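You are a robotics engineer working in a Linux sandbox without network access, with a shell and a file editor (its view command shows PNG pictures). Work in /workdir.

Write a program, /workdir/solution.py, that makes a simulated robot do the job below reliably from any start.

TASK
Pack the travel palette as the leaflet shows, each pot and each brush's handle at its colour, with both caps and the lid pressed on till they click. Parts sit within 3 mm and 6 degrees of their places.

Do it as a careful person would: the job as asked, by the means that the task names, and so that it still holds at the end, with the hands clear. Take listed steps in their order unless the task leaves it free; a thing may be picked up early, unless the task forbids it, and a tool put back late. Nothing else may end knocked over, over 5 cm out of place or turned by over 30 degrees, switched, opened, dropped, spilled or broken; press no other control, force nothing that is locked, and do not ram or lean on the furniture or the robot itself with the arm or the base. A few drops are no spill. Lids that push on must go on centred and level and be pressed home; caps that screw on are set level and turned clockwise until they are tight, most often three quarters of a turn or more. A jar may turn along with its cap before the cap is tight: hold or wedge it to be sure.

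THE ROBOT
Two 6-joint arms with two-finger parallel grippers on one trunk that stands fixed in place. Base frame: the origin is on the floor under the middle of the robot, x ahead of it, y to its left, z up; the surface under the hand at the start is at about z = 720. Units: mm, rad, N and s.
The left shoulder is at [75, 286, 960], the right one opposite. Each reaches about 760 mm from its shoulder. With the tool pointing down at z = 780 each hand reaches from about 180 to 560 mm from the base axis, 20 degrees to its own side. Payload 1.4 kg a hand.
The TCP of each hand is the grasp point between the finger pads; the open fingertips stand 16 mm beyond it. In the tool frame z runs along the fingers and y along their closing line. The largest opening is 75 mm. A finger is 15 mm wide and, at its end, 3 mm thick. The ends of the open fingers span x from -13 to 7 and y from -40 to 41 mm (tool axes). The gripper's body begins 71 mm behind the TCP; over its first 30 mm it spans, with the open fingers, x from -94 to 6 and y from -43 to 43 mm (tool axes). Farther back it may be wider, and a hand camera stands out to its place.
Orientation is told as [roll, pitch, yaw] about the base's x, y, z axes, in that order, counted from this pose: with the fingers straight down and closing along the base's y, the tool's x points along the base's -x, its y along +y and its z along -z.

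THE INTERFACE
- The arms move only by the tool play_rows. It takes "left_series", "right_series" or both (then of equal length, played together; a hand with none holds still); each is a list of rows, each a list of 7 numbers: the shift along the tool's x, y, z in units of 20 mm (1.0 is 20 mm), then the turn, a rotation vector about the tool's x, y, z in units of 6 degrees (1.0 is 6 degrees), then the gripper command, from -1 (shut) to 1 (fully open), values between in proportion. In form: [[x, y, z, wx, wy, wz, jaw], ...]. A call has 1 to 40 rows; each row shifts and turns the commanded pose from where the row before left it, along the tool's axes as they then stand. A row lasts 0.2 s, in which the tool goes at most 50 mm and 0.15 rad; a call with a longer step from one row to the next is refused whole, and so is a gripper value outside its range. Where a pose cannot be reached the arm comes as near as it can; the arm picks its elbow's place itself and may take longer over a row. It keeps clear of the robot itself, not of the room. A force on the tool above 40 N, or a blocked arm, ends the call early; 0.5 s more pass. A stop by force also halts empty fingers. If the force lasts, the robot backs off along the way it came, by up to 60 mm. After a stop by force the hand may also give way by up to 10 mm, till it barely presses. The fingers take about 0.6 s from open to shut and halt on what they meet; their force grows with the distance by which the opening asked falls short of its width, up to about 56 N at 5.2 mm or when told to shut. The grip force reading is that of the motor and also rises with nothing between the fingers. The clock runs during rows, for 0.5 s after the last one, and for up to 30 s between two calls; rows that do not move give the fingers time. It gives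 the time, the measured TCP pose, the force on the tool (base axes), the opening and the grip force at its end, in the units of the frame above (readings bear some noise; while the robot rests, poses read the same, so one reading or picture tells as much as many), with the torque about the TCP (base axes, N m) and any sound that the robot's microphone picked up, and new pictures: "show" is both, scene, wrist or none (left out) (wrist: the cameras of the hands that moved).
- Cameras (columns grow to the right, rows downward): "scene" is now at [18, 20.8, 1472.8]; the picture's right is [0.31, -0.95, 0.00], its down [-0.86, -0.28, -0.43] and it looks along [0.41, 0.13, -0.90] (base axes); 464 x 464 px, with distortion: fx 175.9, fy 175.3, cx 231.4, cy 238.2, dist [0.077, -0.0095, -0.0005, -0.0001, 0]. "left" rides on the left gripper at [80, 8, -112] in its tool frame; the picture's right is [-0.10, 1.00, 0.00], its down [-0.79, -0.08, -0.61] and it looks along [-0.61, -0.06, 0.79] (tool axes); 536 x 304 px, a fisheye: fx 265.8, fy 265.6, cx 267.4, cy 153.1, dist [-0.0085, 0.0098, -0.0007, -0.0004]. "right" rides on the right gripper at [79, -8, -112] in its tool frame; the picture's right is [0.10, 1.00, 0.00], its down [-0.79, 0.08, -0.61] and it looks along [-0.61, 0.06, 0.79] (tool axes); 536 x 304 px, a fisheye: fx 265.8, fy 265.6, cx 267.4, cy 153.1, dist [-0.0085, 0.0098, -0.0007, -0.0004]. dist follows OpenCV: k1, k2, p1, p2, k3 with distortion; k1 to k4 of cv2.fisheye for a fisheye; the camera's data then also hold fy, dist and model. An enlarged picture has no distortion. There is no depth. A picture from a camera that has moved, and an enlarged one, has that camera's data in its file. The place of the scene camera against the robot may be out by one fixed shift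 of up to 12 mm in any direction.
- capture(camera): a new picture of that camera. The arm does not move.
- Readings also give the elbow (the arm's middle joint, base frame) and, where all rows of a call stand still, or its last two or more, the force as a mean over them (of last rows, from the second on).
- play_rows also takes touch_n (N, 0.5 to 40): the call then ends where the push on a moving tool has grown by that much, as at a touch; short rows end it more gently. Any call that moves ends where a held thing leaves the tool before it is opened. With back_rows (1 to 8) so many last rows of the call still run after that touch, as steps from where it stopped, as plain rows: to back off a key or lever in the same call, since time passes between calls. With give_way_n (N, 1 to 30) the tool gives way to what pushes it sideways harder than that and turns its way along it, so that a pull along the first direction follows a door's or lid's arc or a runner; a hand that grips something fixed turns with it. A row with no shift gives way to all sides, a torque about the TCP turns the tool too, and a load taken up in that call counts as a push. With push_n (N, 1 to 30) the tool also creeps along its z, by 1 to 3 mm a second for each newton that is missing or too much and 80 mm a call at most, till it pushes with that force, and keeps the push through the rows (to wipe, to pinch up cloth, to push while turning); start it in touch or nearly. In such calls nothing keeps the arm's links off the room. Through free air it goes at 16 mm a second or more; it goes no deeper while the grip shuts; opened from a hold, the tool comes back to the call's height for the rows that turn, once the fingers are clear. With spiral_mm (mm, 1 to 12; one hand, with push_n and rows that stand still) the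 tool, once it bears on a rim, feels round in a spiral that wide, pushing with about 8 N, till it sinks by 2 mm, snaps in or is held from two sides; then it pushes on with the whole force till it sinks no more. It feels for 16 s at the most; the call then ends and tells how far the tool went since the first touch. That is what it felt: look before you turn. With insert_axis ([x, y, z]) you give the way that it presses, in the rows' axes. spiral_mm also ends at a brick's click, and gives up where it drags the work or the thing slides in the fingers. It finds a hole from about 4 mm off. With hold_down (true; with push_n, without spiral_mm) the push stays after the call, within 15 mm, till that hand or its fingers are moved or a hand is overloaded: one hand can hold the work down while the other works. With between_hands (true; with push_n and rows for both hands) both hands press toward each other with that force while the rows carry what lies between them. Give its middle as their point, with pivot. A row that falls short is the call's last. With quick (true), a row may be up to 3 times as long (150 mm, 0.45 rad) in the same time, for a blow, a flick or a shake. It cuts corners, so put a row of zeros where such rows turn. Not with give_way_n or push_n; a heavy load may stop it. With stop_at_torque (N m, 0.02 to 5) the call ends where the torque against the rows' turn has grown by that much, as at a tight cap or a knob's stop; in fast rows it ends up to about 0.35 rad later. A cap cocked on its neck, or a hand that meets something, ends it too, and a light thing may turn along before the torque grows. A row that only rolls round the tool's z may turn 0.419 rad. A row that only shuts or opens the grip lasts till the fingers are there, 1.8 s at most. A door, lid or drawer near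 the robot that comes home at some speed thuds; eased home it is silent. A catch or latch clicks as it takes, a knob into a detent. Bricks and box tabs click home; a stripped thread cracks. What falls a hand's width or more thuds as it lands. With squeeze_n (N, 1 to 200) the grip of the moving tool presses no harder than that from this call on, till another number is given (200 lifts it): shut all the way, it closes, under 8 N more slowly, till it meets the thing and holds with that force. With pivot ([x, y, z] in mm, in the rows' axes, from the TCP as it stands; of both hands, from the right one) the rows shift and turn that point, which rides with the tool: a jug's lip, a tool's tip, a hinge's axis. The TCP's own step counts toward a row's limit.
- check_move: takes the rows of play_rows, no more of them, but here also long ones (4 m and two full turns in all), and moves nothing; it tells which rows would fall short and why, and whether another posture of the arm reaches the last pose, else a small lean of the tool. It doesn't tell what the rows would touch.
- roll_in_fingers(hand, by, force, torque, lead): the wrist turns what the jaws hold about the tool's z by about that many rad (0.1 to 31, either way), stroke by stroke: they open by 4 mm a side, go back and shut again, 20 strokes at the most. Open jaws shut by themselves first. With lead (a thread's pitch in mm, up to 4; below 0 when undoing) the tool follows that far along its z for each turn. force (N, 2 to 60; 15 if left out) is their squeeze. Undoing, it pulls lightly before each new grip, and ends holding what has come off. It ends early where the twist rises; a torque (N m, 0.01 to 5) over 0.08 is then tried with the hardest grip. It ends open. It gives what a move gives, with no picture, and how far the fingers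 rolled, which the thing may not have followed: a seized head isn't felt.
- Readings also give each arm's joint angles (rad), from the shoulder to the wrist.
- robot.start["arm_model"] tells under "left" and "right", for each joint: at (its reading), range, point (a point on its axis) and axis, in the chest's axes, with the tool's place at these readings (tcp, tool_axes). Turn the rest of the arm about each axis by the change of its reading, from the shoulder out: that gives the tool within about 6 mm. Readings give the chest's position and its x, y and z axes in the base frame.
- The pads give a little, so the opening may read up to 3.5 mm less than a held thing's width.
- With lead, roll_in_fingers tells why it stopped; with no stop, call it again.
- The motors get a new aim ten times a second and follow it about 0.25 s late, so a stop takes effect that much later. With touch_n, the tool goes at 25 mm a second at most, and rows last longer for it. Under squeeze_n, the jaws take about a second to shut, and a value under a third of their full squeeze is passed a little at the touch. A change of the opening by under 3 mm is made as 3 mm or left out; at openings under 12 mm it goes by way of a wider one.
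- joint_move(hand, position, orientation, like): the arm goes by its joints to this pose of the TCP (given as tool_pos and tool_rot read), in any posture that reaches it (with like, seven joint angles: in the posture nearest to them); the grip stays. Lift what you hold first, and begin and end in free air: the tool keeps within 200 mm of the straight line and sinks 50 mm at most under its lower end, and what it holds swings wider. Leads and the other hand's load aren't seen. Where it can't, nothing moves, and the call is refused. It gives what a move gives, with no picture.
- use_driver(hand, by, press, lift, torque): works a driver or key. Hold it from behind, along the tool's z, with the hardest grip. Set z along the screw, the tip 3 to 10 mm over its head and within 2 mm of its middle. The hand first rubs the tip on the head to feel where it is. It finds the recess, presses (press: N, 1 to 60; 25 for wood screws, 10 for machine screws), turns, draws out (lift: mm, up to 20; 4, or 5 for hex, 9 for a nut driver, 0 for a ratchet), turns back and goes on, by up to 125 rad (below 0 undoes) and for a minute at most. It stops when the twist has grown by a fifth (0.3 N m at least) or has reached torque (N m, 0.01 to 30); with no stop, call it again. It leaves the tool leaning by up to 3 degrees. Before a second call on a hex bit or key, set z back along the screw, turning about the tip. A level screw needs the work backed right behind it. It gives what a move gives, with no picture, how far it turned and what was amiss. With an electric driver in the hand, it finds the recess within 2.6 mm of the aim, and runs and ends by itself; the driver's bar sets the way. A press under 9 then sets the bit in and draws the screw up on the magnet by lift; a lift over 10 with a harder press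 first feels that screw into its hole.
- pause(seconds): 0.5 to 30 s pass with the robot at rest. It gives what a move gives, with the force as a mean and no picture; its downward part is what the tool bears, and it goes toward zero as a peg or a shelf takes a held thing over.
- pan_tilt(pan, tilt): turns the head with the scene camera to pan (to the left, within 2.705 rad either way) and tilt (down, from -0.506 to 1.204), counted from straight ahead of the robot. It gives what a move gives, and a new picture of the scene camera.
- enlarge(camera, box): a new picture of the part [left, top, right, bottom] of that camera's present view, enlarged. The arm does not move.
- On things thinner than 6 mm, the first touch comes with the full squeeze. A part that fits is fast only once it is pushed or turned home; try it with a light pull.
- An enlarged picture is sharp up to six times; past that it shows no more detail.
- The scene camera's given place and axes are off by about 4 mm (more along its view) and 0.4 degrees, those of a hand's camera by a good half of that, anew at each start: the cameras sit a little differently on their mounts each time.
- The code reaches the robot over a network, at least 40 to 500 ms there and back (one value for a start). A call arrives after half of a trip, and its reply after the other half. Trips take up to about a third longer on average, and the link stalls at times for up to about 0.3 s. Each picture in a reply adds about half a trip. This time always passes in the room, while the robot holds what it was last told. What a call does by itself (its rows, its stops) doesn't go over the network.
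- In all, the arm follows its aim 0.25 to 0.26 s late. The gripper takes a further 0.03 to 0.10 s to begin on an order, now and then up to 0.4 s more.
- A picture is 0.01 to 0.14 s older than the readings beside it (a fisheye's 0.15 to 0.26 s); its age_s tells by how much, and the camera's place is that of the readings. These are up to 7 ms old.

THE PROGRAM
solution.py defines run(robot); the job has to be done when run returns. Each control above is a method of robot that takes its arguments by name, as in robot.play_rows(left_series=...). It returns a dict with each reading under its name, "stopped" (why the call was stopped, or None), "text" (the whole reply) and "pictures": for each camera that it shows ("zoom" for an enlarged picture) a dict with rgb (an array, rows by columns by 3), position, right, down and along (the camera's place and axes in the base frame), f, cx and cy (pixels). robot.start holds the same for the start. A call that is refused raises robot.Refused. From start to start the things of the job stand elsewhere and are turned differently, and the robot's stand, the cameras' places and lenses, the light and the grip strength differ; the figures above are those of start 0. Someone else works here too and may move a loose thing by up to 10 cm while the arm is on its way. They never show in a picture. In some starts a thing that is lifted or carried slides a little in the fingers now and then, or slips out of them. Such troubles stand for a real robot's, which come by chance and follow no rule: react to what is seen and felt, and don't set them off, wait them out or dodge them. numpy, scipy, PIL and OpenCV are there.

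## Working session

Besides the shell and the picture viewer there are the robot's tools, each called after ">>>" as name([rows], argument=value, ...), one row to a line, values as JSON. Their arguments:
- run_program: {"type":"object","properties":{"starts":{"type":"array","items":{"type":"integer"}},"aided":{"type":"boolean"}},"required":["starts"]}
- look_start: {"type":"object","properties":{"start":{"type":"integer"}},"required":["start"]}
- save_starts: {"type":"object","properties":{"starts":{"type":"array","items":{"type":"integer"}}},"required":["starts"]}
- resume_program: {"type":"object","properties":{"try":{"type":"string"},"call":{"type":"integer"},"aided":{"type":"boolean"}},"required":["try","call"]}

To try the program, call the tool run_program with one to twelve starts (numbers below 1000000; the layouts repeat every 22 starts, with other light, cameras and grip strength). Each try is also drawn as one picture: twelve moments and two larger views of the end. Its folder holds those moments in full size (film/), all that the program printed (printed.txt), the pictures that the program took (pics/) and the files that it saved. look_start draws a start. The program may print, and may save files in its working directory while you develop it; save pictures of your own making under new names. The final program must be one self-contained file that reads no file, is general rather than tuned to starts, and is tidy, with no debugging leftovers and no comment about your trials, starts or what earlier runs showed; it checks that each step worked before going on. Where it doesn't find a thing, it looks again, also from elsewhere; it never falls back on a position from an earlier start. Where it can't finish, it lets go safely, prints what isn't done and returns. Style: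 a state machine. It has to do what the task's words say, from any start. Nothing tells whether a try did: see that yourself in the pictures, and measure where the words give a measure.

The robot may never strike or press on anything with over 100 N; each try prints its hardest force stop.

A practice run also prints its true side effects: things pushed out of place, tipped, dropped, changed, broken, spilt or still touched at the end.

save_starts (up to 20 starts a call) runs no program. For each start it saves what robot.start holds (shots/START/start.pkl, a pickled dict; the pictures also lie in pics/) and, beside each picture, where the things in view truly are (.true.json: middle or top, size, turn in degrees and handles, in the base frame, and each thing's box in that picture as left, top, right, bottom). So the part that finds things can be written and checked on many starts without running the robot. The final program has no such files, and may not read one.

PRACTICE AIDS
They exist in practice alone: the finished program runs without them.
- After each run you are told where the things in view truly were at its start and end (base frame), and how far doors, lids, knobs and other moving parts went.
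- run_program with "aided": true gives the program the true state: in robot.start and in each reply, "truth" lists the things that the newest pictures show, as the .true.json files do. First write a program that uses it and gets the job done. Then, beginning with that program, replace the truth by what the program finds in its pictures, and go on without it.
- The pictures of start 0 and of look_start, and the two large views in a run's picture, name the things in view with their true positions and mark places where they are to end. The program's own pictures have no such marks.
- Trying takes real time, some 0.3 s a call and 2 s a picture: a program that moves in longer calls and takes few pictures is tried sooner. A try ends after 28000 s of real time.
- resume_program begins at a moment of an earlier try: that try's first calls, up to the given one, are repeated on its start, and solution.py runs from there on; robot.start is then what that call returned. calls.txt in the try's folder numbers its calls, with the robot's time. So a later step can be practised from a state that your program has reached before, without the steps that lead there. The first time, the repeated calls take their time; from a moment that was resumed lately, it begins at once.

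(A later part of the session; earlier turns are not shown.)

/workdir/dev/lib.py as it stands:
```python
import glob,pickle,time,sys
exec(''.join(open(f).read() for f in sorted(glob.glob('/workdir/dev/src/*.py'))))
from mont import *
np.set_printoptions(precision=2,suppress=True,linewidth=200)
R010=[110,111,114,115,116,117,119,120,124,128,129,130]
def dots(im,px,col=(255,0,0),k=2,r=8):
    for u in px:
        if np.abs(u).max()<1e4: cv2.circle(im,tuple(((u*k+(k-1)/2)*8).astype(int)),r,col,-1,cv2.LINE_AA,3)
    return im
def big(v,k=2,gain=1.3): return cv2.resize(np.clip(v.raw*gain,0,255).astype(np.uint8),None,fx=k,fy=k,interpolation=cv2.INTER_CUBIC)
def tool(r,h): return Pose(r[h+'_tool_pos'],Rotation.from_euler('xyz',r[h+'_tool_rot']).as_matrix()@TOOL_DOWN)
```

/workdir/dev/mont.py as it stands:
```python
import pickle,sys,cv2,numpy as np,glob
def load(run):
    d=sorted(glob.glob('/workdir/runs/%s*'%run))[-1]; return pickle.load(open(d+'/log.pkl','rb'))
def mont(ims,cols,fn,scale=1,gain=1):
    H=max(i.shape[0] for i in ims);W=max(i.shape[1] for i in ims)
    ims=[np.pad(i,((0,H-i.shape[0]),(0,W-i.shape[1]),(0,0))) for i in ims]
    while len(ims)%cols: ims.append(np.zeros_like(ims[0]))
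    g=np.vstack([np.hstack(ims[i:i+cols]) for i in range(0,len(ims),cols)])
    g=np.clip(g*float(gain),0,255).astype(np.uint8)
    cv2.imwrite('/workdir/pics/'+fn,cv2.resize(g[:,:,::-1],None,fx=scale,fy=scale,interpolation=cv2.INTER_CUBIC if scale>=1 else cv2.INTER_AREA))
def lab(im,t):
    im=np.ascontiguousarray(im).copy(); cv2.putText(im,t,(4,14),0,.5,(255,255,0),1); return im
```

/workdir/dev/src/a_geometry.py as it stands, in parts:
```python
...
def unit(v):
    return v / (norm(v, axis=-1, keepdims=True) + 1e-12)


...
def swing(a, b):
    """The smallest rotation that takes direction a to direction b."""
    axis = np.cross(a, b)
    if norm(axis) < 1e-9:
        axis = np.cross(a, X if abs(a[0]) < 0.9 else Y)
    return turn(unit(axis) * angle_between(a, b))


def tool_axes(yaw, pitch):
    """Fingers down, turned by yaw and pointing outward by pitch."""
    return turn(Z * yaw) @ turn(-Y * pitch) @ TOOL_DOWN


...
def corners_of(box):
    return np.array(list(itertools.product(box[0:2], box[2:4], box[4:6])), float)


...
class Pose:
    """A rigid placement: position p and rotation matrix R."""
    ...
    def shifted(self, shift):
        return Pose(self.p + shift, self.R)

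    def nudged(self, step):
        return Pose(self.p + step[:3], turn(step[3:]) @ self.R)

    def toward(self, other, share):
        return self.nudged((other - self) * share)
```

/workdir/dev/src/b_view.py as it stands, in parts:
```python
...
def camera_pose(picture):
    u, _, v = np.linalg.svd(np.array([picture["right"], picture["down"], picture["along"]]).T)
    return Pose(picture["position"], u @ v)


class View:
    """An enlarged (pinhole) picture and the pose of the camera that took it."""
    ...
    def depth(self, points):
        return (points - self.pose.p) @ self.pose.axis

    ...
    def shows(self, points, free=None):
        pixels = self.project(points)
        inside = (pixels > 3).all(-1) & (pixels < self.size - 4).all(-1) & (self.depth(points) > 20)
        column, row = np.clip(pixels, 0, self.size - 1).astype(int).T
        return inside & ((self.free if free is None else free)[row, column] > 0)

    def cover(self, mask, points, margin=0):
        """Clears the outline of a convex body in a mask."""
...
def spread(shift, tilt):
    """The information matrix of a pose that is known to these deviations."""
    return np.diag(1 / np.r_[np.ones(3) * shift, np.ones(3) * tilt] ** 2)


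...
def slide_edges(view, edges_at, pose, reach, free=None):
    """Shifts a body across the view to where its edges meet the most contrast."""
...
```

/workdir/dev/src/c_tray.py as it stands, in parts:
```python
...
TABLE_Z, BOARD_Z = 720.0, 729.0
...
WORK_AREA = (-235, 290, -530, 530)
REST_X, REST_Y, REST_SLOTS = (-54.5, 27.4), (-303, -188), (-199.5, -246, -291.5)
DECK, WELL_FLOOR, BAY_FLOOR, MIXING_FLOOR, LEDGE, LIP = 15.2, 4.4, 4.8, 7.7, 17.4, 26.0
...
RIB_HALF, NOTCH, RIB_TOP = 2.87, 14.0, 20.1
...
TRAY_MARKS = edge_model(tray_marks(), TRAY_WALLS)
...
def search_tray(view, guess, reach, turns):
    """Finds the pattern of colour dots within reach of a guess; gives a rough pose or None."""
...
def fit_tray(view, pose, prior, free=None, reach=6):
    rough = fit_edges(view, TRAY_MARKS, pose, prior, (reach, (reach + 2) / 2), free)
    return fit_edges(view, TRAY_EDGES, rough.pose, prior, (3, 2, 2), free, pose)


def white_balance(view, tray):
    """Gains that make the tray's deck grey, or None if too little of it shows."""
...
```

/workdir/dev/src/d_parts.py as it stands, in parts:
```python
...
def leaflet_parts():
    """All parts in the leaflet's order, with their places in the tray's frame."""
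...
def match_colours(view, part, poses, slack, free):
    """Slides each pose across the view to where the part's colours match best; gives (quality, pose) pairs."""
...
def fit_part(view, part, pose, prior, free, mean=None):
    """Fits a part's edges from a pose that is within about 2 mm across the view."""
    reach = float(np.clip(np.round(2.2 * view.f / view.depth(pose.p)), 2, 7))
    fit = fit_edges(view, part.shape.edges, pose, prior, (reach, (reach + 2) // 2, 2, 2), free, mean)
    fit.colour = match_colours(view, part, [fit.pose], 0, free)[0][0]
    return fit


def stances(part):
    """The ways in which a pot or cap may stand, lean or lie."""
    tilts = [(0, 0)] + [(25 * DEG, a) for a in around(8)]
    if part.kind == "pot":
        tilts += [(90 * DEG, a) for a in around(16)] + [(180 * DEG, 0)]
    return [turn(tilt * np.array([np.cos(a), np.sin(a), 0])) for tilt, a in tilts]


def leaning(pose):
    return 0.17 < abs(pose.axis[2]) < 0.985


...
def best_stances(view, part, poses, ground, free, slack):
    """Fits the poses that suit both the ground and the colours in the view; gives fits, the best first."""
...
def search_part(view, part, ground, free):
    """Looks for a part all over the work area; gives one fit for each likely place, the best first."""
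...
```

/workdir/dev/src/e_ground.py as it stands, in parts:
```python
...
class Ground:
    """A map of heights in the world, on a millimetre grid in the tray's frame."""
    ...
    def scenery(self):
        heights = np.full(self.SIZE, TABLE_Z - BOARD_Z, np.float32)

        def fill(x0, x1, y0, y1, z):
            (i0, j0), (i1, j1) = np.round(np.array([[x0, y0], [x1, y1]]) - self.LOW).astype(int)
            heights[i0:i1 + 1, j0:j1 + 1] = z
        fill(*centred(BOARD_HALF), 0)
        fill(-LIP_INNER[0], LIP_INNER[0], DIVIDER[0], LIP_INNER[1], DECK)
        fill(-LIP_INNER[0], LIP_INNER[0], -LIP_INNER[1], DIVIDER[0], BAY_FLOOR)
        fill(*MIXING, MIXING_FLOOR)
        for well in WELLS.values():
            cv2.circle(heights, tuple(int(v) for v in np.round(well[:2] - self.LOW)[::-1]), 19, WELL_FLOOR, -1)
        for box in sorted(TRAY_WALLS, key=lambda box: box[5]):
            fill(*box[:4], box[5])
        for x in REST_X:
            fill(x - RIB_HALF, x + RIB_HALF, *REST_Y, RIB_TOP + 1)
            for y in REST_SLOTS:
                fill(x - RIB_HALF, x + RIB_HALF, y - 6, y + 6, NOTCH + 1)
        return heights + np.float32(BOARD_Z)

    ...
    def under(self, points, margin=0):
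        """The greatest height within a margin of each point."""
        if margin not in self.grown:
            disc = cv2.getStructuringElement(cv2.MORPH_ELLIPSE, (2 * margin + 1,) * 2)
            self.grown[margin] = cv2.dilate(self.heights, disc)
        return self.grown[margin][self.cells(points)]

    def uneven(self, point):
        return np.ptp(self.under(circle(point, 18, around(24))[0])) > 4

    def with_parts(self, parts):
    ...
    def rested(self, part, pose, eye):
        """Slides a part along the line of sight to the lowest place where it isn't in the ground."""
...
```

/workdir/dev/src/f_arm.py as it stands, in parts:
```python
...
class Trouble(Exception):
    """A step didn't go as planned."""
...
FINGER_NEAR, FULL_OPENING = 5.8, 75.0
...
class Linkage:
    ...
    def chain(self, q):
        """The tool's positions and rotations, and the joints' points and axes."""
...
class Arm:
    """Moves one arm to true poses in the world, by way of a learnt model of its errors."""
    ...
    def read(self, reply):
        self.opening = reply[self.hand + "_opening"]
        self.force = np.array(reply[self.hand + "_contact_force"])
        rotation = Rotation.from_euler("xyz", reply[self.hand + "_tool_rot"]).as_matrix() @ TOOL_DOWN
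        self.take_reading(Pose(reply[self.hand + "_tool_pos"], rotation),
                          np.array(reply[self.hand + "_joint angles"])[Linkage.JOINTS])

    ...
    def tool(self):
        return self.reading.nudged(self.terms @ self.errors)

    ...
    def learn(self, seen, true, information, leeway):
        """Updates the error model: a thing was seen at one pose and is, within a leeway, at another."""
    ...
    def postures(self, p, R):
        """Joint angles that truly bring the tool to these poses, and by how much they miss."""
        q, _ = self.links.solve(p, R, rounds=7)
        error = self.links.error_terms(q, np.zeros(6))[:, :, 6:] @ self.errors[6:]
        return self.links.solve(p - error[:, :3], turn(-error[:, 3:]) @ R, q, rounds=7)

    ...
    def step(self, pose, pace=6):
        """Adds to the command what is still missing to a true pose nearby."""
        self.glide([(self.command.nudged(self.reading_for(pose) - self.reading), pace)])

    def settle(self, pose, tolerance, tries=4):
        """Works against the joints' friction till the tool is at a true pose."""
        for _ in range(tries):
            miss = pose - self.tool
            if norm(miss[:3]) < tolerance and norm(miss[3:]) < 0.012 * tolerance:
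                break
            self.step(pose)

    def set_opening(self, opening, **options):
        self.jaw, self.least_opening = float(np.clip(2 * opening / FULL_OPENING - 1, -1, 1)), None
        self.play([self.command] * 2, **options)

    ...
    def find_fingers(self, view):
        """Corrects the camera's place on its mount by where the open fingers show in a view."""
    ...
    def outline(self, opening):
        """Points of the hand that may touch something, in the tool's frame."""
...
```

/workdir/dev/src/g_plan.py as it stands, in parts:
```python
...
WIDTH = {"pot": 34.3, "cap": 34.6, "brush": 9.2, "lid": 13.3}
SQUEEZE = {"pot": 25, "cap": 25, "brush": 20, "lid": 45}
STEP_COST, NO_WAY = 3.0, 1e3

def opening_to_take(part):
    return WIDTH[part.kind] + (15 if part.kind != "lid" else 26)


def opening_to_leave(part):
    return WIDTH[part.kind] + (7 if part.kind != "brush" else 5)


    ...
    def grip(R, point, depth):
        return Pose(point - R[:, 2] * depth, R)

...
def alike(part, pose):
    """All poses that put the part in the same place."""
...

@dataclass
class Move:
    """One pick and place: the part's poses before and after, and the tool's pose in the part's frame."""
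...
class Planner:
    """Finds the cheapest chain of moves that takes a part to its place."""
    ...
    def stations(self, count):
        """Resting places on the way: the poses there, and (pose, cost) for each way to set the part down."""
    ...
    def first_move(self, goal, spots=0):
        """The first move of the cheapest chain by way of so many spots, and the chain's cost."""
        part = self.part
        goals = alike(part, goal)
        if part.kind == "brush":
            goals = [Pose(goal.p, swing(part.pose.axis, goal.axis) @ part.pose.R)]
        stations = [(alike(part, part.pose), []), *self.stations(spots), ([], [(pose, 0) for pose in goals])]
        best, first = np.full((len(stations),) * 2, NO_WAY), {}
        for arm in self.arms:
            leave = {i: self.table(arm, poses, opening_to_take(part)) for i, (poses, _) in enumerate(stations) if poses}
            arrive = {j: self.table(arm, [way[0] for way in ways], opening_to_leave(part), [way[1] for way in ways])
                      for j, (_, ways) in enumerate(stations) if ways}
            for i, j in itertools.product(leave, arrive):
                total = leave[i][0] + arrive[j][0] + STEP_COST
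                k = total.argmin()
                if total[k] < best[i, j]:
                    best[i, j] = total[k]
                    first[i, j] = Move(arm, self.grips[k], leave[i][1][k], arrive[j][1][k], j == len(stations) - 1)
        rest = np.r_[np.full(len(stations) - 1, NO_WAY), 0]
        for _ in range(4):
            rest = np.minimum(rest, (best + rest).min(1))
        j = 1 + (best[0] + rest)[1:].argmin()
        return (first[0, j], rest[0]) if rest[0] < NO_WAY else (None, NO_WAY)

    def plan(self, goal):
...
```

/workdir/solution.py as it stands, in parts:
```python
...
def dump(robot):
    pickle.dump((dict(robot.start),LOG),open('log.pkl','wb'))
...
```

View /workdir/pics/m.png

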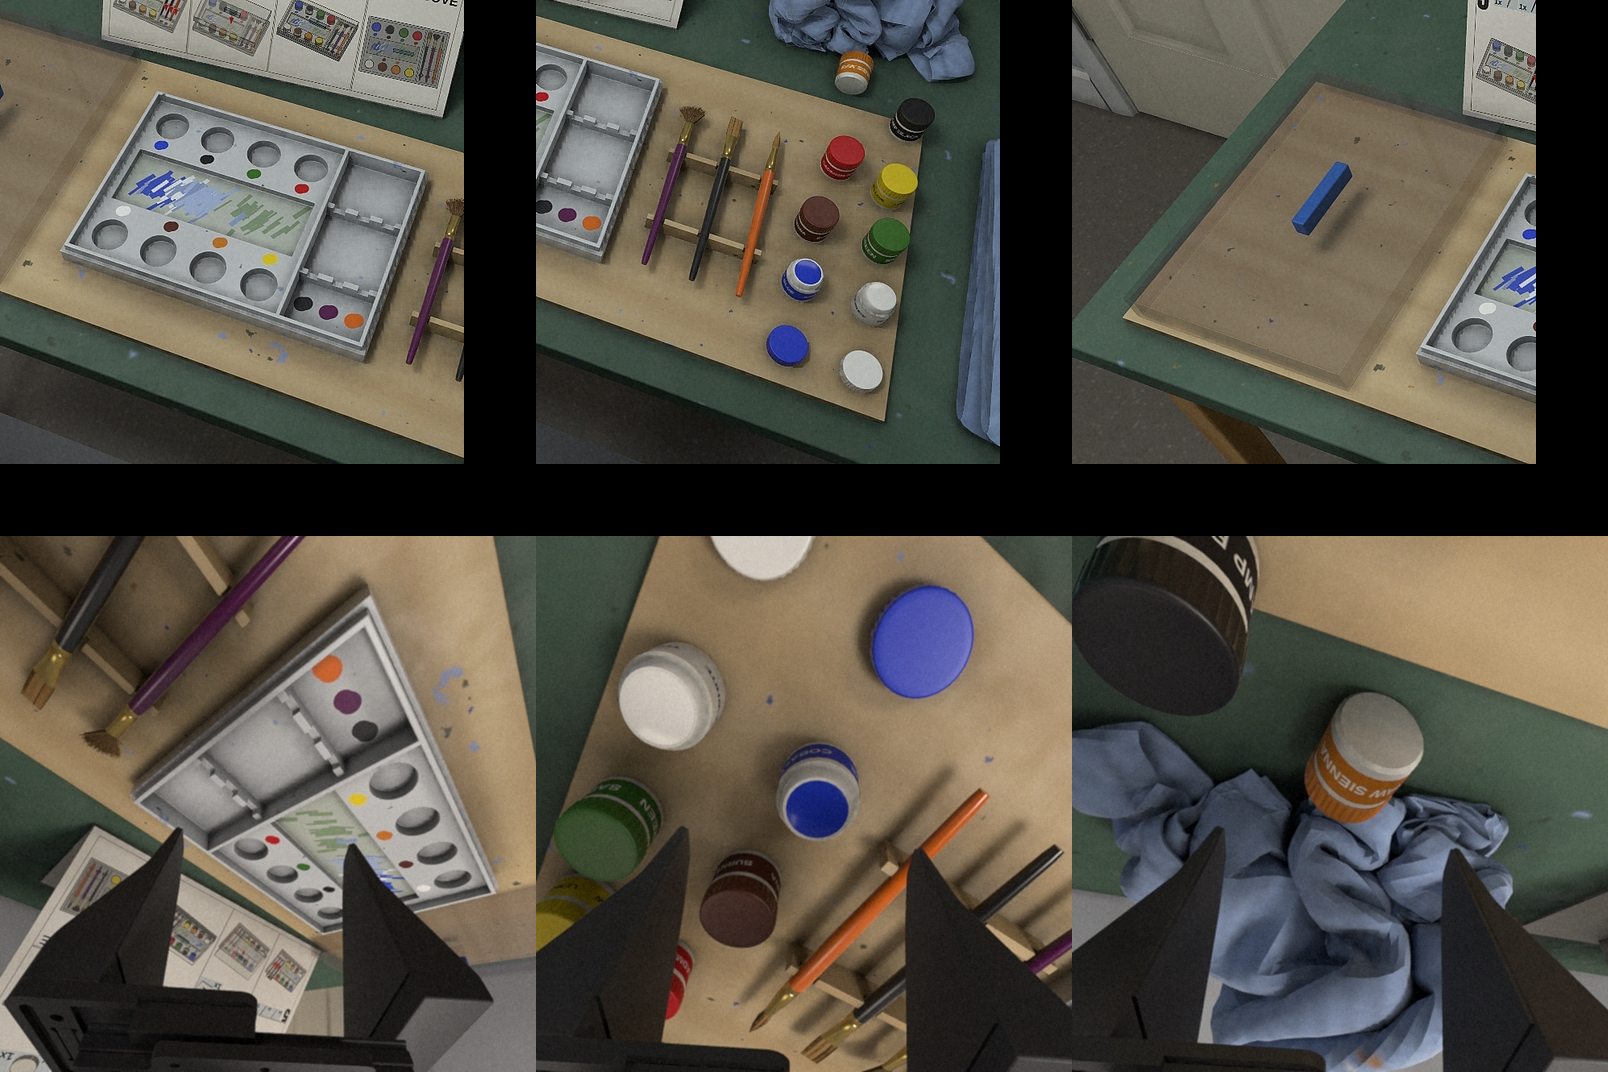

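```bash
cd /workdir/dev; python -c "
from lib import *
import json
st,L=load('010_start116')
T=L[-1][1]
print(L[1][2][1])
for k,v in T.items():
    if 'pot' not in k: print(k,{a:b for a,b in v.items() if a not in('box','name')})
print(st['text'][:200])
ims=[L[0][1]['pictures']['scene']['rgb']]+[r['pictures']['zoom']['rgb'] for t,r,e in L[:-1] if t in('tray','lid')]
mont([cv2.resize(ims[0][100:330,120:350],(536,536),interpolation=cv2.INTER_CUBIC)]+ims[1:],3,'m.png',gain=1.2)
"; tail -30 ../runs/010_start116/printed.txt
```

```text
[465. 230.   0.]
short flat brush {'centre': [458.0, -16.0, 749.0], 'size': [14.0, 11.0, 195.0], 'yaw': -90.0, 'tilt': 90, 'foot_top_z': [742.0, 756.0]}
fan blender brush {'centre': [457.0, 31.0, 749.0], 'size': [31.0, 11.0, 195.0], 'yaw': -90.0, 'tilt': 90, 'foot_top_z': [740.0, 757.0]}
sable brush {'centre': [458.0, -61.0, 749.0], 'size': [11.0, 11.0, 195.0], 'yaw': -90.0, 'tilt': 90, 'foot_top_z': [742.0, 755.0]}
travel palette lid {'centre': [465.0, 545.0, 753.0], 'size': [318.0, 223.0, 48.0], 'yaw': 0.0, 'tilt': 0, 'foot_top_z': [729.0, 777.0]}
folded blue t-shirt {'centre': [501.0, -409.0, 729.0], 'size': [286.0, 372.0, 20.0], 'yaw': -91.0, 'tilt': 0, 'foot_top_z': [716.0, 742.0]}
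time_s: 0.0
left_tool_pos: [260.7, 83.8, 984.5]
left_tool_rot: [0.0, -0.005, -0.004]
left_contact_force: [-0.5, -0.1, -0.4]
left_moment: [0.01, 0.03, 0.01]
left_opening: 75.1
left_grip_force: 0.1
left
```

View /workdir/pics/m.png

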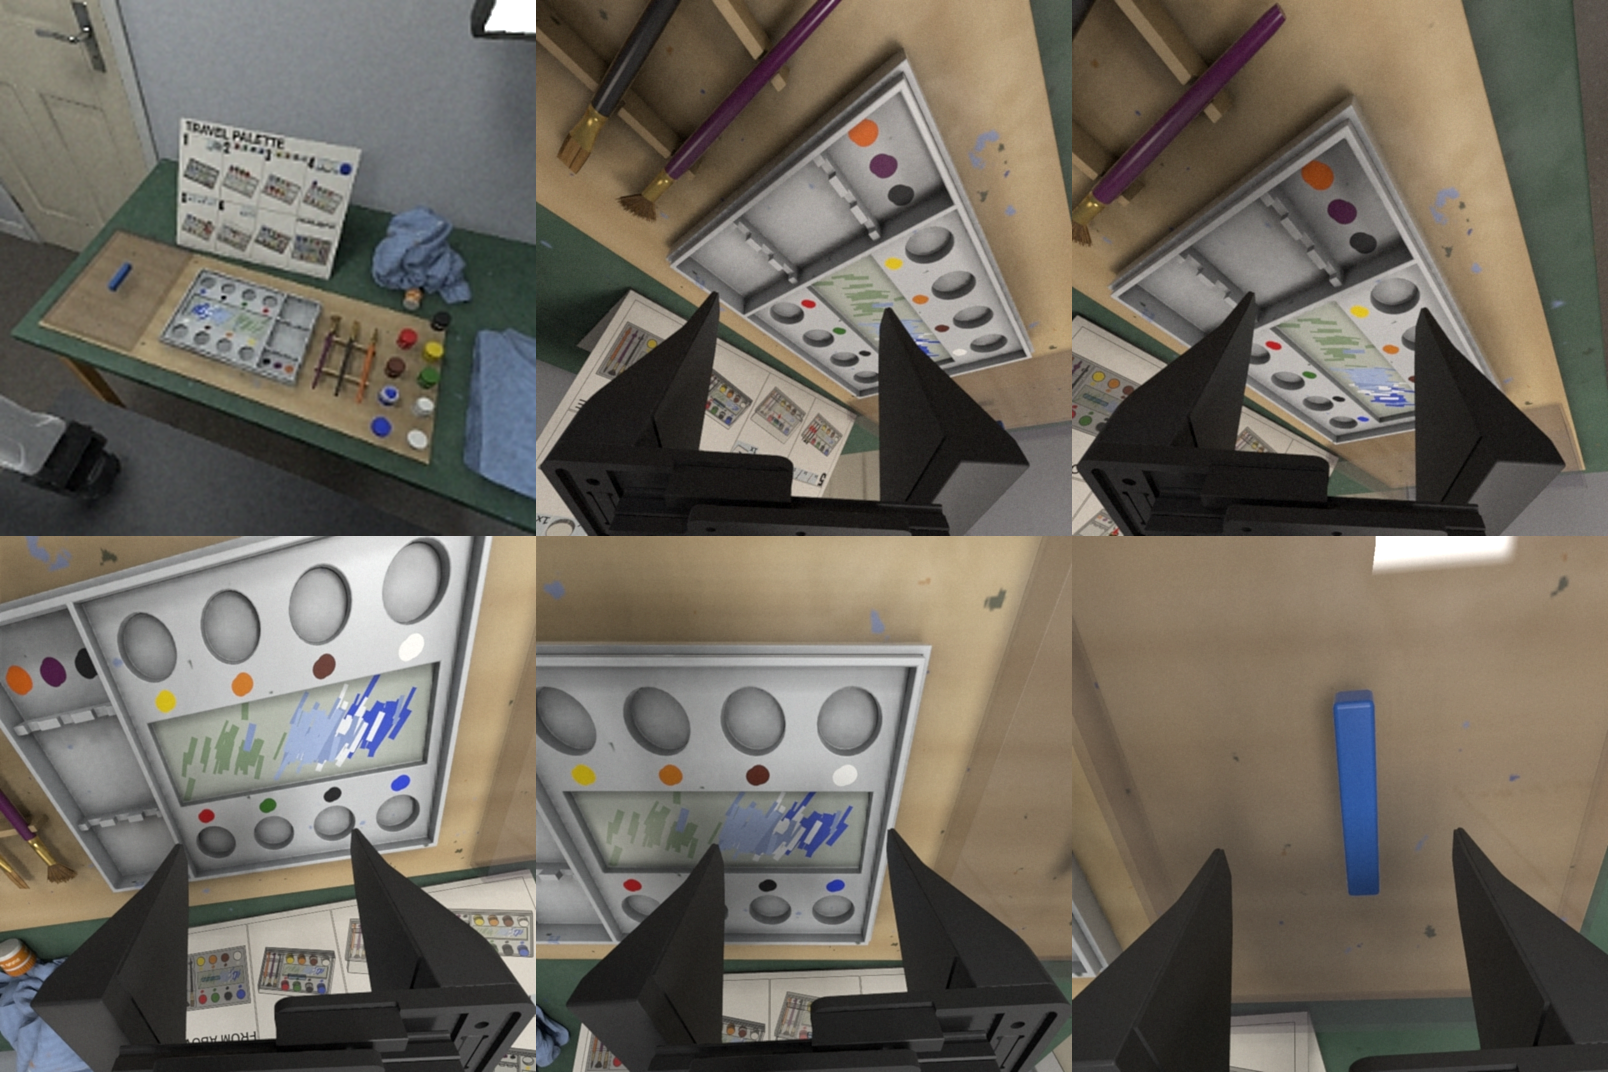

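```bash
cd /workdir/dev; python -c "
from lib import *
st,L=load('010_start116')
sc=L[0][1]['pictures']['scene']; P=camera_pose(sc)
K=np.array([[sc['f'],0,sc['cx']],[0,sc['fy'],sc['cy']],[0,0,1]])
px=np.array([(177,243),(330,279),(180,118),(362,150)],float)*230/536+[120,100]-.3
n=cv2.undistortPoints(px[:,None],K,np.array(sc['dist']))[:,0]; r=np.c_[n,np.ones(4)]@P.R.T
for z in(720,800,850,900,950):
    print(z,(P.p+r*((z-P.p[2])/r[:,2:])-[465,230,0])[:,:2].ravel())
"
```

```text
720 [ 183.97  266.05  205.29 -157.39  724.39  521.72  763.15 -116.61]
800 [ 118.53  216.71  137.61 -162.24  602.18  445.52  636.87 -125.75]
850 [  77.63  185.87   95.31 -165.28  525.79  397.9   557.94 -131.46]
900 [  36.74  155.03   53.02 -168.31  449.41  350.27  479.01 -137.17]
950 [  -4.16  124.2    10.72 -171.35  373.03  302.65  400.09 -142.88]
```

```bash
cd /workdir/dev; python - <<'E'
import re
p='src/e_ground.py'; s=open(p).read()
s=s.replace("""        for x in REST_X:
""","""        for x in range(LEAFLET[0], LEAFLET[1]):
            fill(x, x, *LEAFLET[2:], TABLE_Z - BOARD_Z + (x - LEAFLET[0]) * LEAFLET_SLOPE)
        for x in REST_X:
""")
open(p,'w').write(s)
p='src/c_tray.py'; s=open(p).read()
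s=s.replace("REST_X, REST_Y","LEAFLET, LEAFLET_SLOPE = (183, 345, -175, 285), 1.75\nREST_X, REST_Y",1)
open(p,'w').write(s)
p='src/g_plan.py'; s=open(p).read()
s=s.replace('''@dataclass
class Move:''','''def aligned(part, pose, like):
    """Of the poses that put the part in the same place, the one that is turned most like another."""
    if part.kind == "lid":
        return min(alike(part, pose), key=lambda other: norm((other - like)[3:]))
    return Pose(pose.p, swing(like.axis, pose.axis) @ like.R)


@dataclass
class Move:''')
s=s.replace("""            goals = [Pose(goal.p, swing(part.pose.axis, goal.axis) @ part.pose.R)]""","""            goals = [aligned(part, goal, part.pose)]""")
s=s.replace("""        stations = [(alike(part, part.pose), []), *self.stations(spots), ([], [(pose, 0) for pose in goals])]""",
"""        stations = [(alike(part, part.pose), []), *self.stations(spots), ([], [(pose, 0) for pose in goals])]
        steepness = np.array([np.arccos(-(goals[0] @ grip).axis[2]) for grip in self.grips]) / PLACING_LEAN[part.kind]""")
s=s.replace("""                total = leave[i][0] + arrive[j][0] + STEP_COST
""","""                final = j == len(stations) - 1
                total = leave[i][0] + arrive[j][0] + STEP_COST + final * np.minimum(steepness, 3) ** 4
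""")
s=s.replace("arrive[j][1][k], j == len(stations) - 1)","arrive[j][1][k], final)")
s=s.replace("STEP_COST, NO_WAY","PLACING_LEAN = {\"pot\": 28 * DEG, \"cap\": 18 * DEG, \"brush\": 30 * DEG, \"lid\": 15 * DEG}\nSTEP_COST, NO_WAY")
open(p,'w').write(s)
E
cat > src/h_task.py <<'E'
# ---------------------------------------------------------------- the head

class Head:
    """The scene camera; the tray tells by how much its given pose is off."""

    def __init__(self, robot):
        self.robot, self.correction, self.balance, self.wide = robot, Pose(), np.ones(3), None

    def face(self, point):
        pan = float(np.arctan2(point[1] - 60, point[0]))
        self.wide = self.robot.pan_tilt(pan=pan, tilt=1.0)["pictures"]["scene"]

    def look(self, frame, area):
        """An enlarged view of an area (x0, x1, y0, y1) in a frame."""
        wide = self.wide
        local = (self.correction @ camera_pose(wide)).inv(frame(corners_of((*area, 0, 10))))
        matrix = np.array([[wide["f"], 0, wide["cx"]], [0, wide["fy"], wide["cy"]], [0, 0, 1]])
        pixels = cv2.projectPoints(local, np.zeros(3), np.zeros(3), matrix, np.array(wide["dist"]))[0][:, 0]
        box = np.clip(np.r_[pixels.min(0), pixels.max(0)], 0, len(wide["rgb"]) - 1)
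        picture = self.robot.enlarge(camera="scene", box=[int(v) for v in box])["pictures"]["zoom"]
        return View(picture, self.correction @ camera_pose(picture), self.balance)


# ---------------------------------------------------------------- the job

TRAY_AREA = (-170, 170, -190, 190)
SURVEY_AREAS = (TRAY_AREA, (-200, 240, -470, -170), (-170, 170, 170, 480))
TRAY_TURNS = np.radians(np.arange(-12, 13, 3))
WIDE_BOX = (100, 20, 436, 200)
FOUND, HOVER, CLEARANCE = 1.05, 45.0, 22.0
# How far above its place a part is still clear of what takes it.
ENTRY = {"pot": DECK - WELL_FLOOR, "cap": 8.0, "brush": RIB_TOP - NOTCH + 2, "lid": LIP - LEDGE}


class Packer:
    """The state machine: each state is a method that gives the next one."""

    def __init__(self, robot):
        self.robot, self.head, self.parts = robot, Head(robot), leaflet_parts()
        self.arms = [Arm(robot, "left"), Arm(robot, "right")]
        self.stowed = {arm: None for arm in self.arms}
        self.tray = self.ground = self.part = self.move = self.held = None
        self.troubles = 0

    def run(self):
        state = self.find_tray
        while state:
            try:
                state = state()
            except (Trouble, self.robot.Refused) as trouble:
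                print("Trouble in %s: %s" % (state.__name__, trouble))
                self.troubles += 1
                state = self.recover if self.troubles < 6 else None

    # ---- moving about

    def others(self, part):
        return [other for other in self.parts if other is not part and other.pose is not None]

    def travel(self, arm, pose):
        """Rises over all that is in the way, goes across and comes down at a pose."""
        start, load = arm.tool, self.held if arm.least_opening else None
        q, _ = arm.postures(pose.p[None], pose.R[None])
        shares = np.linspace(0, 1, 2 + int(np.abs(q[0] - arm.q).max() / 1.6))[1:-1]
        turns = arm.links.chain(arm.q + shares[:, None] * (q - arm.q))[1] if len(shares) else []
        way = [start] + [Pose(start.toward(pose, share).p, R) for share, R in zip(shares, turns)] + [pose]
        points = arm.outline(FULL_OPENING)
        if load:
            points = np.vstack([points, load(self.part.shape.skin), load(np.vstack(self.part.shape.solids))])
        ground = self.ground.with_parts(self.others(self.part if load else None))
        steps = [a.toward(b, share) for a, b in zip(way, way[1:]) for share in np.linspace(0, 1, 25)]
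        height = max(step.p[2] + (ground.under(step(points), 15) - step(points)[:, 2]).max() for step in steps) + CLEARANCE
        legs = [(point.shifted(Z * max(height - point.p[2], 0)), 35) for point in way]
        arm.move((legs[0][0], 18), *legs[1:], (pose, 18))
        self.stowed[arm] = None

    def stow(self, arm, where):
        """Takes an arm to the side ("aside") or out of the head's sight ("parked")."""
        if self.stowed[arm] in (where, "parked"):
            return
        legs = [(arm.tool.shifted(Z * max(880 - arm.tool.p[2], 0)), 25)] if self.stowed[arm] is None else []
        legs.append((Pose([300, arm.side * 440, 930], tool_axes(arm.side * 30 * DEG, 0)), 45))
        if where == "parked":
            legs.append((Pose([30, arm.side * 590, 950], tool_axes(arm.side * 90 * DEG, 0)), 45))
        arm.move(*legs)
        self.stowed[arm] = where

    def call_on(self, arm):
        """Makes room for an arm and brings it out."""
        for other in self.arms:
            if other is not arm:
                self.stow(other, "aside")
        if self.stowed[arm] == "parked":
            self.stowed[arm] = "aside"
            arm.move((Pose([300, arm.side * 440, 930], tool_axes(arm.side * 30 * DEG, 0)), 45))

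    def viewpoint(self, arm, point, height, turned=0.0, least_pitch=0.0):
        """A pose at a height over the board from which the hand's camera sees a point."""
        offset = point - arm.links.points[0]
        yaw = np.arctan2(offset[1], offset[0]) + turned
        for pitch in np.arange(least_pitch, 50 * DEG, 5 * DEG):
            R = tool_axes(yaw, pitch)
            eye, ray = R @ arm.mount.p, R @ [-0.48, 0, 0.88]
            pose = Pose(point - eye - ray * (point[2] - eye[2] - BOARD_Z - height) / ray[2], R)
            q, miss = arm.postures(pose.p[None], R[None])
            if miss[0] < 1 and q[0, 2] > 0.6:
                return pose
        raise Trouble("the %s hand can't get a view" % arm.hand)

    # ---- looking

    def unhidden(self, view, part):
        """The mask of a view without the parts that may hide this one (or the tray, for None)."""
        free = view.free.copy()
        for other in self.others(part):
            if part is None or view.depth(other.pose.p) < view.depth(part.pose.p) - 8:
                view.cover(free, other.pose(other.shape.hull), 4)
        return free

    def anchor(self, arm, view):
        """Learns the arm's errors from the tray, if a view shows enough of it."""
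        free = self.unhidden(view, None)
        if view.shows(TRAY_MARKS(self.tray, view.pose.p)[0], free).sum() < 70:
            return False
        near = slide_edges(view, TRAY_MARKS, self.tray, 14, free)
        fit = fit_tray(view, near, spread(10, 0.04), free) if arm.calibrated else Fit(near)
        if fit.support < 0.7:
            rough = search_tray(view, self.tray, 50, TRAY_TURNS)
            if rough:
                fit = max(fit, fit_tray(view, rough, spread(30, 0.1), free, 8), key=lambda fit: fit.support)
        if fit.support < 0.65 or fit.matched < 80:
            return False
        gains = white_balance(view, fit.pose) if not arm.calibrated else None
        arm.balance = arm.balance if gains is None else gains
        arm.learn(fit.pose, self.tray, fit.information, np.r_[[0.2] * 3, [0.001] * 3])
        view.pose = arm.camera
        return True

    def sight(self, view, part, slack):
        """Finds a part near its last known place or, failing that, anywhere in a view."""
        free = self.unhidden(view, part)
        if part.slim:
            poses = [part.pose.nudged(np.r_[0, 0, 0, Z * angle * DEG]) for angle in (0, -2, 2, -5, 5)]
        else:
            poses = [part.pose] + [Pose(part.pose.p, R) for R in stances(part)] * (slack > 10)
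        fits = best_stances(view, part, poses, self.ground, free, slack)
        if not fits or fits[0].score < FOUND:
            twins = [other for other in self.others(part) if other.paint == part.paint and other.slim == part.slim]
            fits = [fit for fit in search_part(view, part, self.ground, view.free)
                    if all(norm(fit.pose.p - twin.pose.p) > 22 for twin in twins)]
        return fits[0] if fits and fits[0].score >= FOUND else None

    def resting(self, part, pose, eye):
        """The nearest pose in which a part rests on level ground, or None if it leans."""
        if leaning(pose) or not part.slim and self.ground.uneven(pose.p):
            return None
        axis = unit(pose.axis * ([0, 0, 1] if abs(pose.axis[2]) > 0.5 else [1, 1, 0]))
        return self.ground.rested(part, Pose(pose.p, swing(pose.axis, axis) @ pose.R), eye)

    def track(self, arm, view, part, slack):
        """Measures a loose part in a hand's view, and learns from the ground that it rests on."""
        fit = self.sight(view, part, slack)
        if fit is None:
            return False
        fit = fit_part(view, part, fit.pose, spread(10, 0.1), self.unhidden(view, part))
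        in_hand, rest = arm.tool.inv @ fit.pose, self.resting(part, fit.pose, view.pose.p)
        if rest:
            across = 3 if norm(rest.p - part.pose.p) < 12 and not part.slim else 300
            arm.learn(fit.pose, Pose([*part.pose.p[:2], rest.p[2]], rest.R), fit.information,
                      np.array([across, across, 1, 0.015, 0.015, 3]))
            view.pose = arm.camera
        part.pose = self.resting(part, arm.tool @ in_hand, view.pose.p) or arm.tool @ in_hand
        return True

    def inspect(self, arm):
        """Measures the tray and the held part in one view."""
        part, view = self.part, arm.look()
        expected = arm.tool @ self.held
        give = np.array([3, 0.8, 3, 0.03, 0.12, 0.03])
        axes = np.kron(np.eye(2), arm.tool.R)
        poses = [expected.nudged(np.r_[0, 0, 0, arm.tool.R[:, 1] * angle * DEG]) for angle in (0, -8, 8)]
        fits = [fit_part(view, part, pose, axes @ np.diag(give ** -2.0) @ axes.T, view.free, expected)
                for pose in [expected] + [pose for _, pose in match_colours(view, part, poses, 8, view.free)[:2]]]
        fit = max(fits, key=lambda fit: fit.score)
        if fit.score < 0.8:
            raise Trouble("the %s doesn't show in the fingers" % part.name)
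        self.held, part.pose = arm.tool.inv @ fit.pose, fit.pose
        anchored = self.anchor(arm, view)
        part.pose = arm.tool @ self.held
        return anchored

    def goal(self, part):
        """A part's place in the world; a cap's is on its pot as that stands."""
        goal = self.tray @ part.goal
        if part.kind == "cap":
            pot = next(other for other in self.parts if other.kind == "pot" and other.paint == part.paint)
            goal = Pose([*pot.pose.p[:2], goal.p[2]], goal.R)
        return goal

    def aim(self):
        """The tool's pose that puts the held part at its place."""
        planned = self.move.place @ self.move.grip @ self.held
        return aligned(self.part, self.move.place, planned) @ self.held.inv

    # ---- the states

    def find_tray(self):
        for arm in self.arms:
            self.stow(arm, "parked")
        for y in (180, -120, 480):
            guess = Pose([440, y, BOARD_Z])
            self.head.face(guess.p)
            rough = search_tray(self.head.look(guess, (-230, 230, -280, 280)), guess, 200, TRAY_TURNS)
            if rough is None:
                continue
            self.head.face(rough.p)
            view = self.head.look(rough, TRAY_AREA)
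            rough = search_tray(view, rough, 30, TRAY_TURNS) or rough
            fit = fit_tray(view, rough, spread(30, [0.02, 0.02, 0.1]), reach=3)
            if fit.support > 0.75:
                self.tray = Pose([*fit.pose.p[:2], BOARD_Z], swing(fit.pose.axis, Z) @ fit.pose.R)
                self.head.correction, self.head.balance = self.tray @ fit.pose.inv, white_balance(view, fit.pose)
                self.ground = Ground(self.tray)
                return self.survey
        raise Trouble("the tray isn't in sight")

    def survey(self):
        for arm in self.arms:
            self.stow(arm, "parked")
        loose, sightings = [part for part in self.parts if not part.packed], []
        for area in SURVEY_AREAS:
            view = self.head.look(self.tray, area)
            for part in self.parts:
                if part.packed:
                    view.cover(view.free, part.pose(part.shape.hull), 2)
            sightings += [(part, fit) for part in loose for fit in search_part(view, part, self.ground, view.free)
                          if fit.score > FOUND]
        for part in loose:
            part.pose = None
        for part, fit in sorted(sightings, key=lambda sighting: -sighting[1].score):
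            taken = any(other.slim == part.slim and norm(other.pose.p - fit.pose.p) < (9 if part.slim else 22)
                        for other in self.others(part))
            if part.pose is None and not taken:
                part.pose = self.resting(part, fit.pose, view.pose.p) or fit.pose
        return self.choose

    def choose(self):
        self.part = part = next((part for part in self.parts if not part.packed), None)
        if part is None:
            return self.finish
        if part.pose is None:
            raise Trouble("the %s isn't in sight" % part.name)
        self.move = Planner(self.arms, self.ground, part, self.others(part)).plan(self.goal(part))
        if self.move is None:
            raise Trouble("there is no way to move the %s" % part.name)
        self.call_on(self.move.arm)
        return self.approach if self.move.arm.calibrated else self.calibrate

    def calibrate(self):
        arm, fingers, anchors = self.move.arm, False, 0
        arm.set_opening(FULL_OPENING)
        for y, height, turned, pitch in ((0, 140, 0, 0), (-50, 110, 30, 0), (50, 110, -30, 0), (0, 90, 0, 25)):
            point = self.tray([0, y + 20 + 50 * min(arm.side, 0), DECK])
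            self.travel(arm, self.viewpoint(arm, point, height, turned * DEG, pitch * DEG))
            view = arm.look(WIDE_BOX)
            fingers = fingers or arm.find_fingers(view)
            anchors += self.anchor(arm, view)
        if not fingers or anchors < 2:
            raise Trouble("the %s hand couldn't find its bearings" % arm.hand)
        arm.calibrated = True
        return self.choose

    def approach(self):
        move, arm, part = self.move, self.move.arm, self.part
        arm.jaw = 2 * opening_to_take(part) / FULL_OPENING - 1
        self.travel(arm, (move.source @ move.grip).shifted(Z * HOVER))
        view = arm.look()
        self.anchor(arm, view)
        if not self.track(arm, view, part, 22):
            raise Trouble("the %s isn't where it was" % part.name)
        source = aligned(part, part.pose, move.source)
        change, move.source = source - move.source, source
        return self.grasp if norm(change[:3]) < 10 and norm(change[3:]) < 0.2 else self.choose

    def grasp(self):
        move, arm, part = self.move, self.move.arm, self.part
        arm.step((move.source @ move.grip).shifted(Z * (HOVER - 8)), 10)
        arm.step((move.source @ move.grip).shifted(Z * 9), 10)
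        if not self.track(arm, arm.look(), part, 6) or norm(part.pose.p - move.source.p) > 7:
            raise Trouble("the %s isn't between the fingers" % part.name)
        move.source = aligned(part, part.pose, move.source)
        arm.step((move.source @ move.grip).shifted(Z * 4))
        arm.settle(move.source @ move.grip, 1.2)
        arm.set_opening(0, squeeze_n=SQUEEZE[part.kind])
        if not -5 < arm.opening - WIDTH[part.kind] < 2.5:
            raise Trouble("the fingers didn't close on the %s" % part.name)
        held = arm.tool.inv @ move.source
        across = held.R @ held.R.T[:, 1] if part.kind != "lid" else held.R[:, 1] * np.sign(held.R[1, 1])
        if part.kind != "lid":
            across = unit(Y - held.axis * held.axis[1])
        self.held = Pose(held.p * [1, 0, 1], swing(across, Y) @ held.R)
        arm.least_opening = 0.6 * arm.opening
        return self.carry

    def carry(self):
        arm = self.move.arm
        self.travel(arm, self.aim().shifted(Z * (ENTRY[self.part.kind] + 22)))
        return self.seat

    def seat(self):
        move, arm, part = self.move, self.move.arm, self.part
        entry = ENTRY[part.kind] if move.final else 4
        self.inspect(arm)
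        arm.step(self.aim().shifted(Z * (entry + 12)))
        arm.settle(self.aim().shifted(Z * (entry + 5)), 1.5, 2)
        self.inspect(arm)
        arm.settle(self.aim().shifted(Z * (entry + 3)), 0.8)
        gap = arm.lower(self.aim().shifted(-Z))
        if move.final and part.kind in ("cap", "lid"):
            return self.press
        if gap > 4:
            raise Trouble("the %s stays %.0f mm above its place" % (part.name, gap))
        return self.release

    def press(self):
        arm = self.move.arm
        if not arm.press(self.aim()):
            print("no click")
        return self.release

    def release(self):
        move, arm, part = self.move, self.move.arm, self.part
        part.pose, self.held = move.place, None
        arm.set_opening(opening_to_leave(part))
        there = arm.tool
        arm.step(there.shifted(Z * 12))
        arm.step(there.shifted(Z * 34), 10)
        return self.verify

    def verify(self):
        move, arm, part = self.move, self.move.arm, self.part
        view = arm.look()
        self.anchor(arm, view)
        if not move.final:
            if not self.track(arm, view, part, 22):
                raise Trouble("the %s isn't where it was put" % part.name)
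            return self.choose
        fit = fit_part(view, part, part.pose, spread(3, 0.05), self.unhidden(view, part))
        miss = fit.pose - aligned(part, self.goal(part), fit.pose)
        part.pose, part.packed = fit.pose, True
        print("%s: packed" % part.name, np.round(miss[:3], 1), np.round(miss[3:] / DEG, 1), round(fit.support, 2), round(fit.colour, 2))
        return self.choose

    def recover(self):
        for arm in self.arms:
            if self.stowed[arm] is None:
                arm.set_opening(min(arm.opening + 8, FULL_OPENING))
                arm.command = arm.reading
        self.held = None
        return self.survey if self.tray else self.find_tray

    def finish(self):
        for arm in self.arms:
            self.stow(arm, "parked")
        self.head.look(self.tray, TRAY_AREA)


def run(robot):
    Packer(robot).run()
E
python - <<'E'
p='/workdir/dev/src/f_arm.py'; s=open(p).read()
s=s.replace('''    def set_opening(self''','''    def lower(self, pose):
        """Lowers the tool in short steps till it is at a pose or bears on something; gives the gap that is left."""
        slack = self.reading.p[2] - self.command.p[2]
        for _ in range(10):
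            gap = self.tool.p[2] - pose.p[2]
            if gap < 0.7 or self.reading.p[2] - self.command.p[2] > slack + 7:
                break
            self.step(pose.shifted(Z * max(gap - 4.5, 0)))
        return self.tool.p[2] - pose.p[2]

    def press(self, pose):
        """Pushes down ever harder at a pose till something clicks."""
        for _ in range(8):
            self.step(Pose([*pose.p[:2], self.tool.p[2] - 5], pose.R))
            if self.force[2] > 30:
                break
        self.step(self.tool.shifted(Z * (self.reading.p[2] - self.command.p[2] - 3)), 10)
        return False

    def set_opening(self''')
open(p,'w').write(s)
E
cat > z_debug.py <<'E'


# ======== development wrapper
import pickle, time, traceback
np.set_printoptions(precision=1, suppress=True, linewidth=220)
_LOG = []
class _Spy:
    def __init__(s, robot): s._r = robot; s.start = robot.start; s.Refused = robot.Refused; s.n = 0; s.t = 0; s.truth = {}
    def __getattr__(s, name):
        f = getattr(s._r, name)
        def call(**k):
            s.n += 1
            try: r = f(**k)
            except s.Refused as e:
                _LOG.append((name, k, str(e))); raise
            c = dict(r); c['pictures'] = {a: {**b, 'rgb': cv2.imencode('.png', b['rgb'])[1]} for a, b in (r.get('pictures') or {}).items()}
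            _LOG.append((name, k, c)); s.t = r.get('time_s', s.t)
            s.truth.update({t['name']: t for t in r.get('truth') or []})
            odd = {a: b for a, b in r.items() if b and ('sound' in a or 'hear' in a or a == 'stopped')}
            if odd: print('   #%d' % s.n, odd)
            return r
        return call
def _yp(P): return '%d/%d' % (np.degrees(np.arctan2(-P.R[0, 1], P.R[1, 1])), np.degrees(np.arcsin(-P.R[2, 0])))
def _d(v): return np.r_[v[:3], np.degrees(v[3:])]
def _wrap(name, after):
    f = getattr(Packer, name)
    def g(self, *a, **k):
        r = f(self, *a, **k); after(self, r, *a); return r
    g.__name__ = name; setattr(Packer, name, g)
def _plan(P, r):
    m = P.move
    if m and P.part: print('#%d %.0fs PLAN %s %s %s>%s %s' % (P.robot.n, P.robot.t, P.part.name, m.arm.hand, _yp(m.source @ m.grip), _yp(m.place @ m.grip), 'final' if m.final else m.place.p))
_wrap('choose', _plan)
_wrap('survey', lambda P, r: print('#%d SURVEY tray' % P.robot.n, P.tray.p, [p.name for p in P.parts if p.pose is None]))
_wrap('grasp', lambda P, r: print('  #%d grasp open %.1f' % (P.robot.n, P.move.arm.opening), _d(P.held - P.move.grip.inv)))
_wrap('inspect', lambda P, r, a: print('  #%d inspect' % P.robot.n, r, 'held', _d(P.held - P.move.grip.inv), 'to go', _d(P.aim() - a.tool)))
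_l = Arm.lower
def _lower(s, pose):
    b = _d(pose - s.tool); g = _l(s, pose); print('  #%d lower from' % s.robot.n, b, 'to', _d(pose - s.tool), 'F', s.force); return g
Arm.lower = _lower
def run(robot):
    spy = _Spy(robot); t0 = time.process_time()
    try:
        global PK
        PK = Packer(spy); PK.run()
    except Exception: print(traceback.format_exc())
    print('END calls %d time %.0f cpu %.0f' % (spy.n, spy.t, time.process_time() - t0))
    if not getattr(robot, 'replay', 0): pickle.dump((dict(robot.start), _LOG), open('log.pkl', 'wb'))
E
cat > build.sh <<'E'
#!/bin/bash
cd /workdir/dev
if [ "$1" = final ]; then cat src/*.py > ../solution.py; else cat src/*.py z_debug.py $@ > ../solution.py; fi
python -m py_compile ../solution.py && wc -l ../solution.py
E
chmod +x build.sh; ./build.sh; python t10.py 4 7 13
```

```text
1636 ../solution.py
4 [515. 230.] 17s redp: R24/20>36/19@376,-50 L-48/19>36/19 | grep: R12/0>24/0@376,-50 L-48/14>0/14 | blap: R12/29>36/29@376,-50 L-48/14>0/14 | blup: L-48/19>-36/19 | yelp: R12/14>48/14@376,0 L-48/0>48/0 | orap: R24/50>48/49@376,0 L-48/0>-12/0 | brop: R24/5>36/5@376,0 L-48/0>-12/0 | whip: R12/0>24/0@376,-50 L-48/10>48/9 | whic: L-134/-1>12/14 | bluc: L-48/14>0/14 | blab:NONE | purb:NONE | orab:NONE | azul: L0/10>-90/10
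7 [415. 280.] 12s redp: L-36/19>36/19 | grep: L-48/19>0/19 | blap: R24/10>59/10@276,70 L-24/0>-12/0 | blup: L-48/0>12/0 | yelp: R24/0>72/0@316,-40 L-72/0>48/0 | orap: L-36/29>0/29 | brop: L-48/10>36/9 | whip: L-59/10>48/9 | whic: L-21/26>24/0 | bluc: L-59/0>12/0 | blab:NONE | purb:NONE | orab:NONE | azul: L0/0>-90/0
13 [415.  80.] 14s redp: R0/19>36/19 | grep: R0/25>36/24 | blap: R0/5>24/5@276,0 L-12/0>-12/0 | blup: R12/0>12/0@276,-50 L-12/0>-12/0 | yelp: R0/0>48/0 | orap: R0/5>36/5 | brop: R0/14>36/14 | whip: R-12/25>59/25 | whic: R-12/5>0/5@276,-50 L0/5>-24/5 | bluc: R12/5>0/5@276,-50 L0/5>-12/5 | blab:NONE | purb:NONE | orab:NONE | azul: L0/0>-90/0<string>:1193: RuntimeWarning: invalid value encountered in arccos
```

```bash
cd /workdir/dev; sed -i 's/steepness = np.array(\[np.arccos(-(goals\[0\] @ grip).axis\[2\]) for grip in self.grips\])/steepness = np.array([angle_between((goals[0] @ grip).axis, -Z) for grip in self.grips])/' src/g_plan.py; grep -n steepness src/g_plan.py; python t10.py 13; ./build.sh
```

```text
138:        steepness = np.array([angle_between((goals[0] @ grip).axis, -Z) for grip in self.grips]) / PLACING_LEAN[part.kind]
146:                total = leave[i][0] + arrive[j][0] + STEP_COST + final * np.minimum(steepness, 3) ** 4
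13 [415.  80.] 14s redp: R0/19>36/19 | grep: R0/25>36/24 | blap: R0/5>24/5@276,0 L-12/0>-12/0 | blup: R12/0>12/0@276,-50 L-12/0>-12/0 | yelp: R0/0>48/0 | orap: R0/5>36/5 | brop: R0/14>36/14 | whip: R-12/25>59/25 | whic: R-12/5>0/5@276,-50 L0/5>-24/5 | bluc: R12/5>0/5@276,-50 L0/5>-12/5 | blab: R0/0>0/0 | purb: R0/0>0/0 | orab: R0/0>0/0 | azul: L0/0>-90/0
1636 ../solution.py
```

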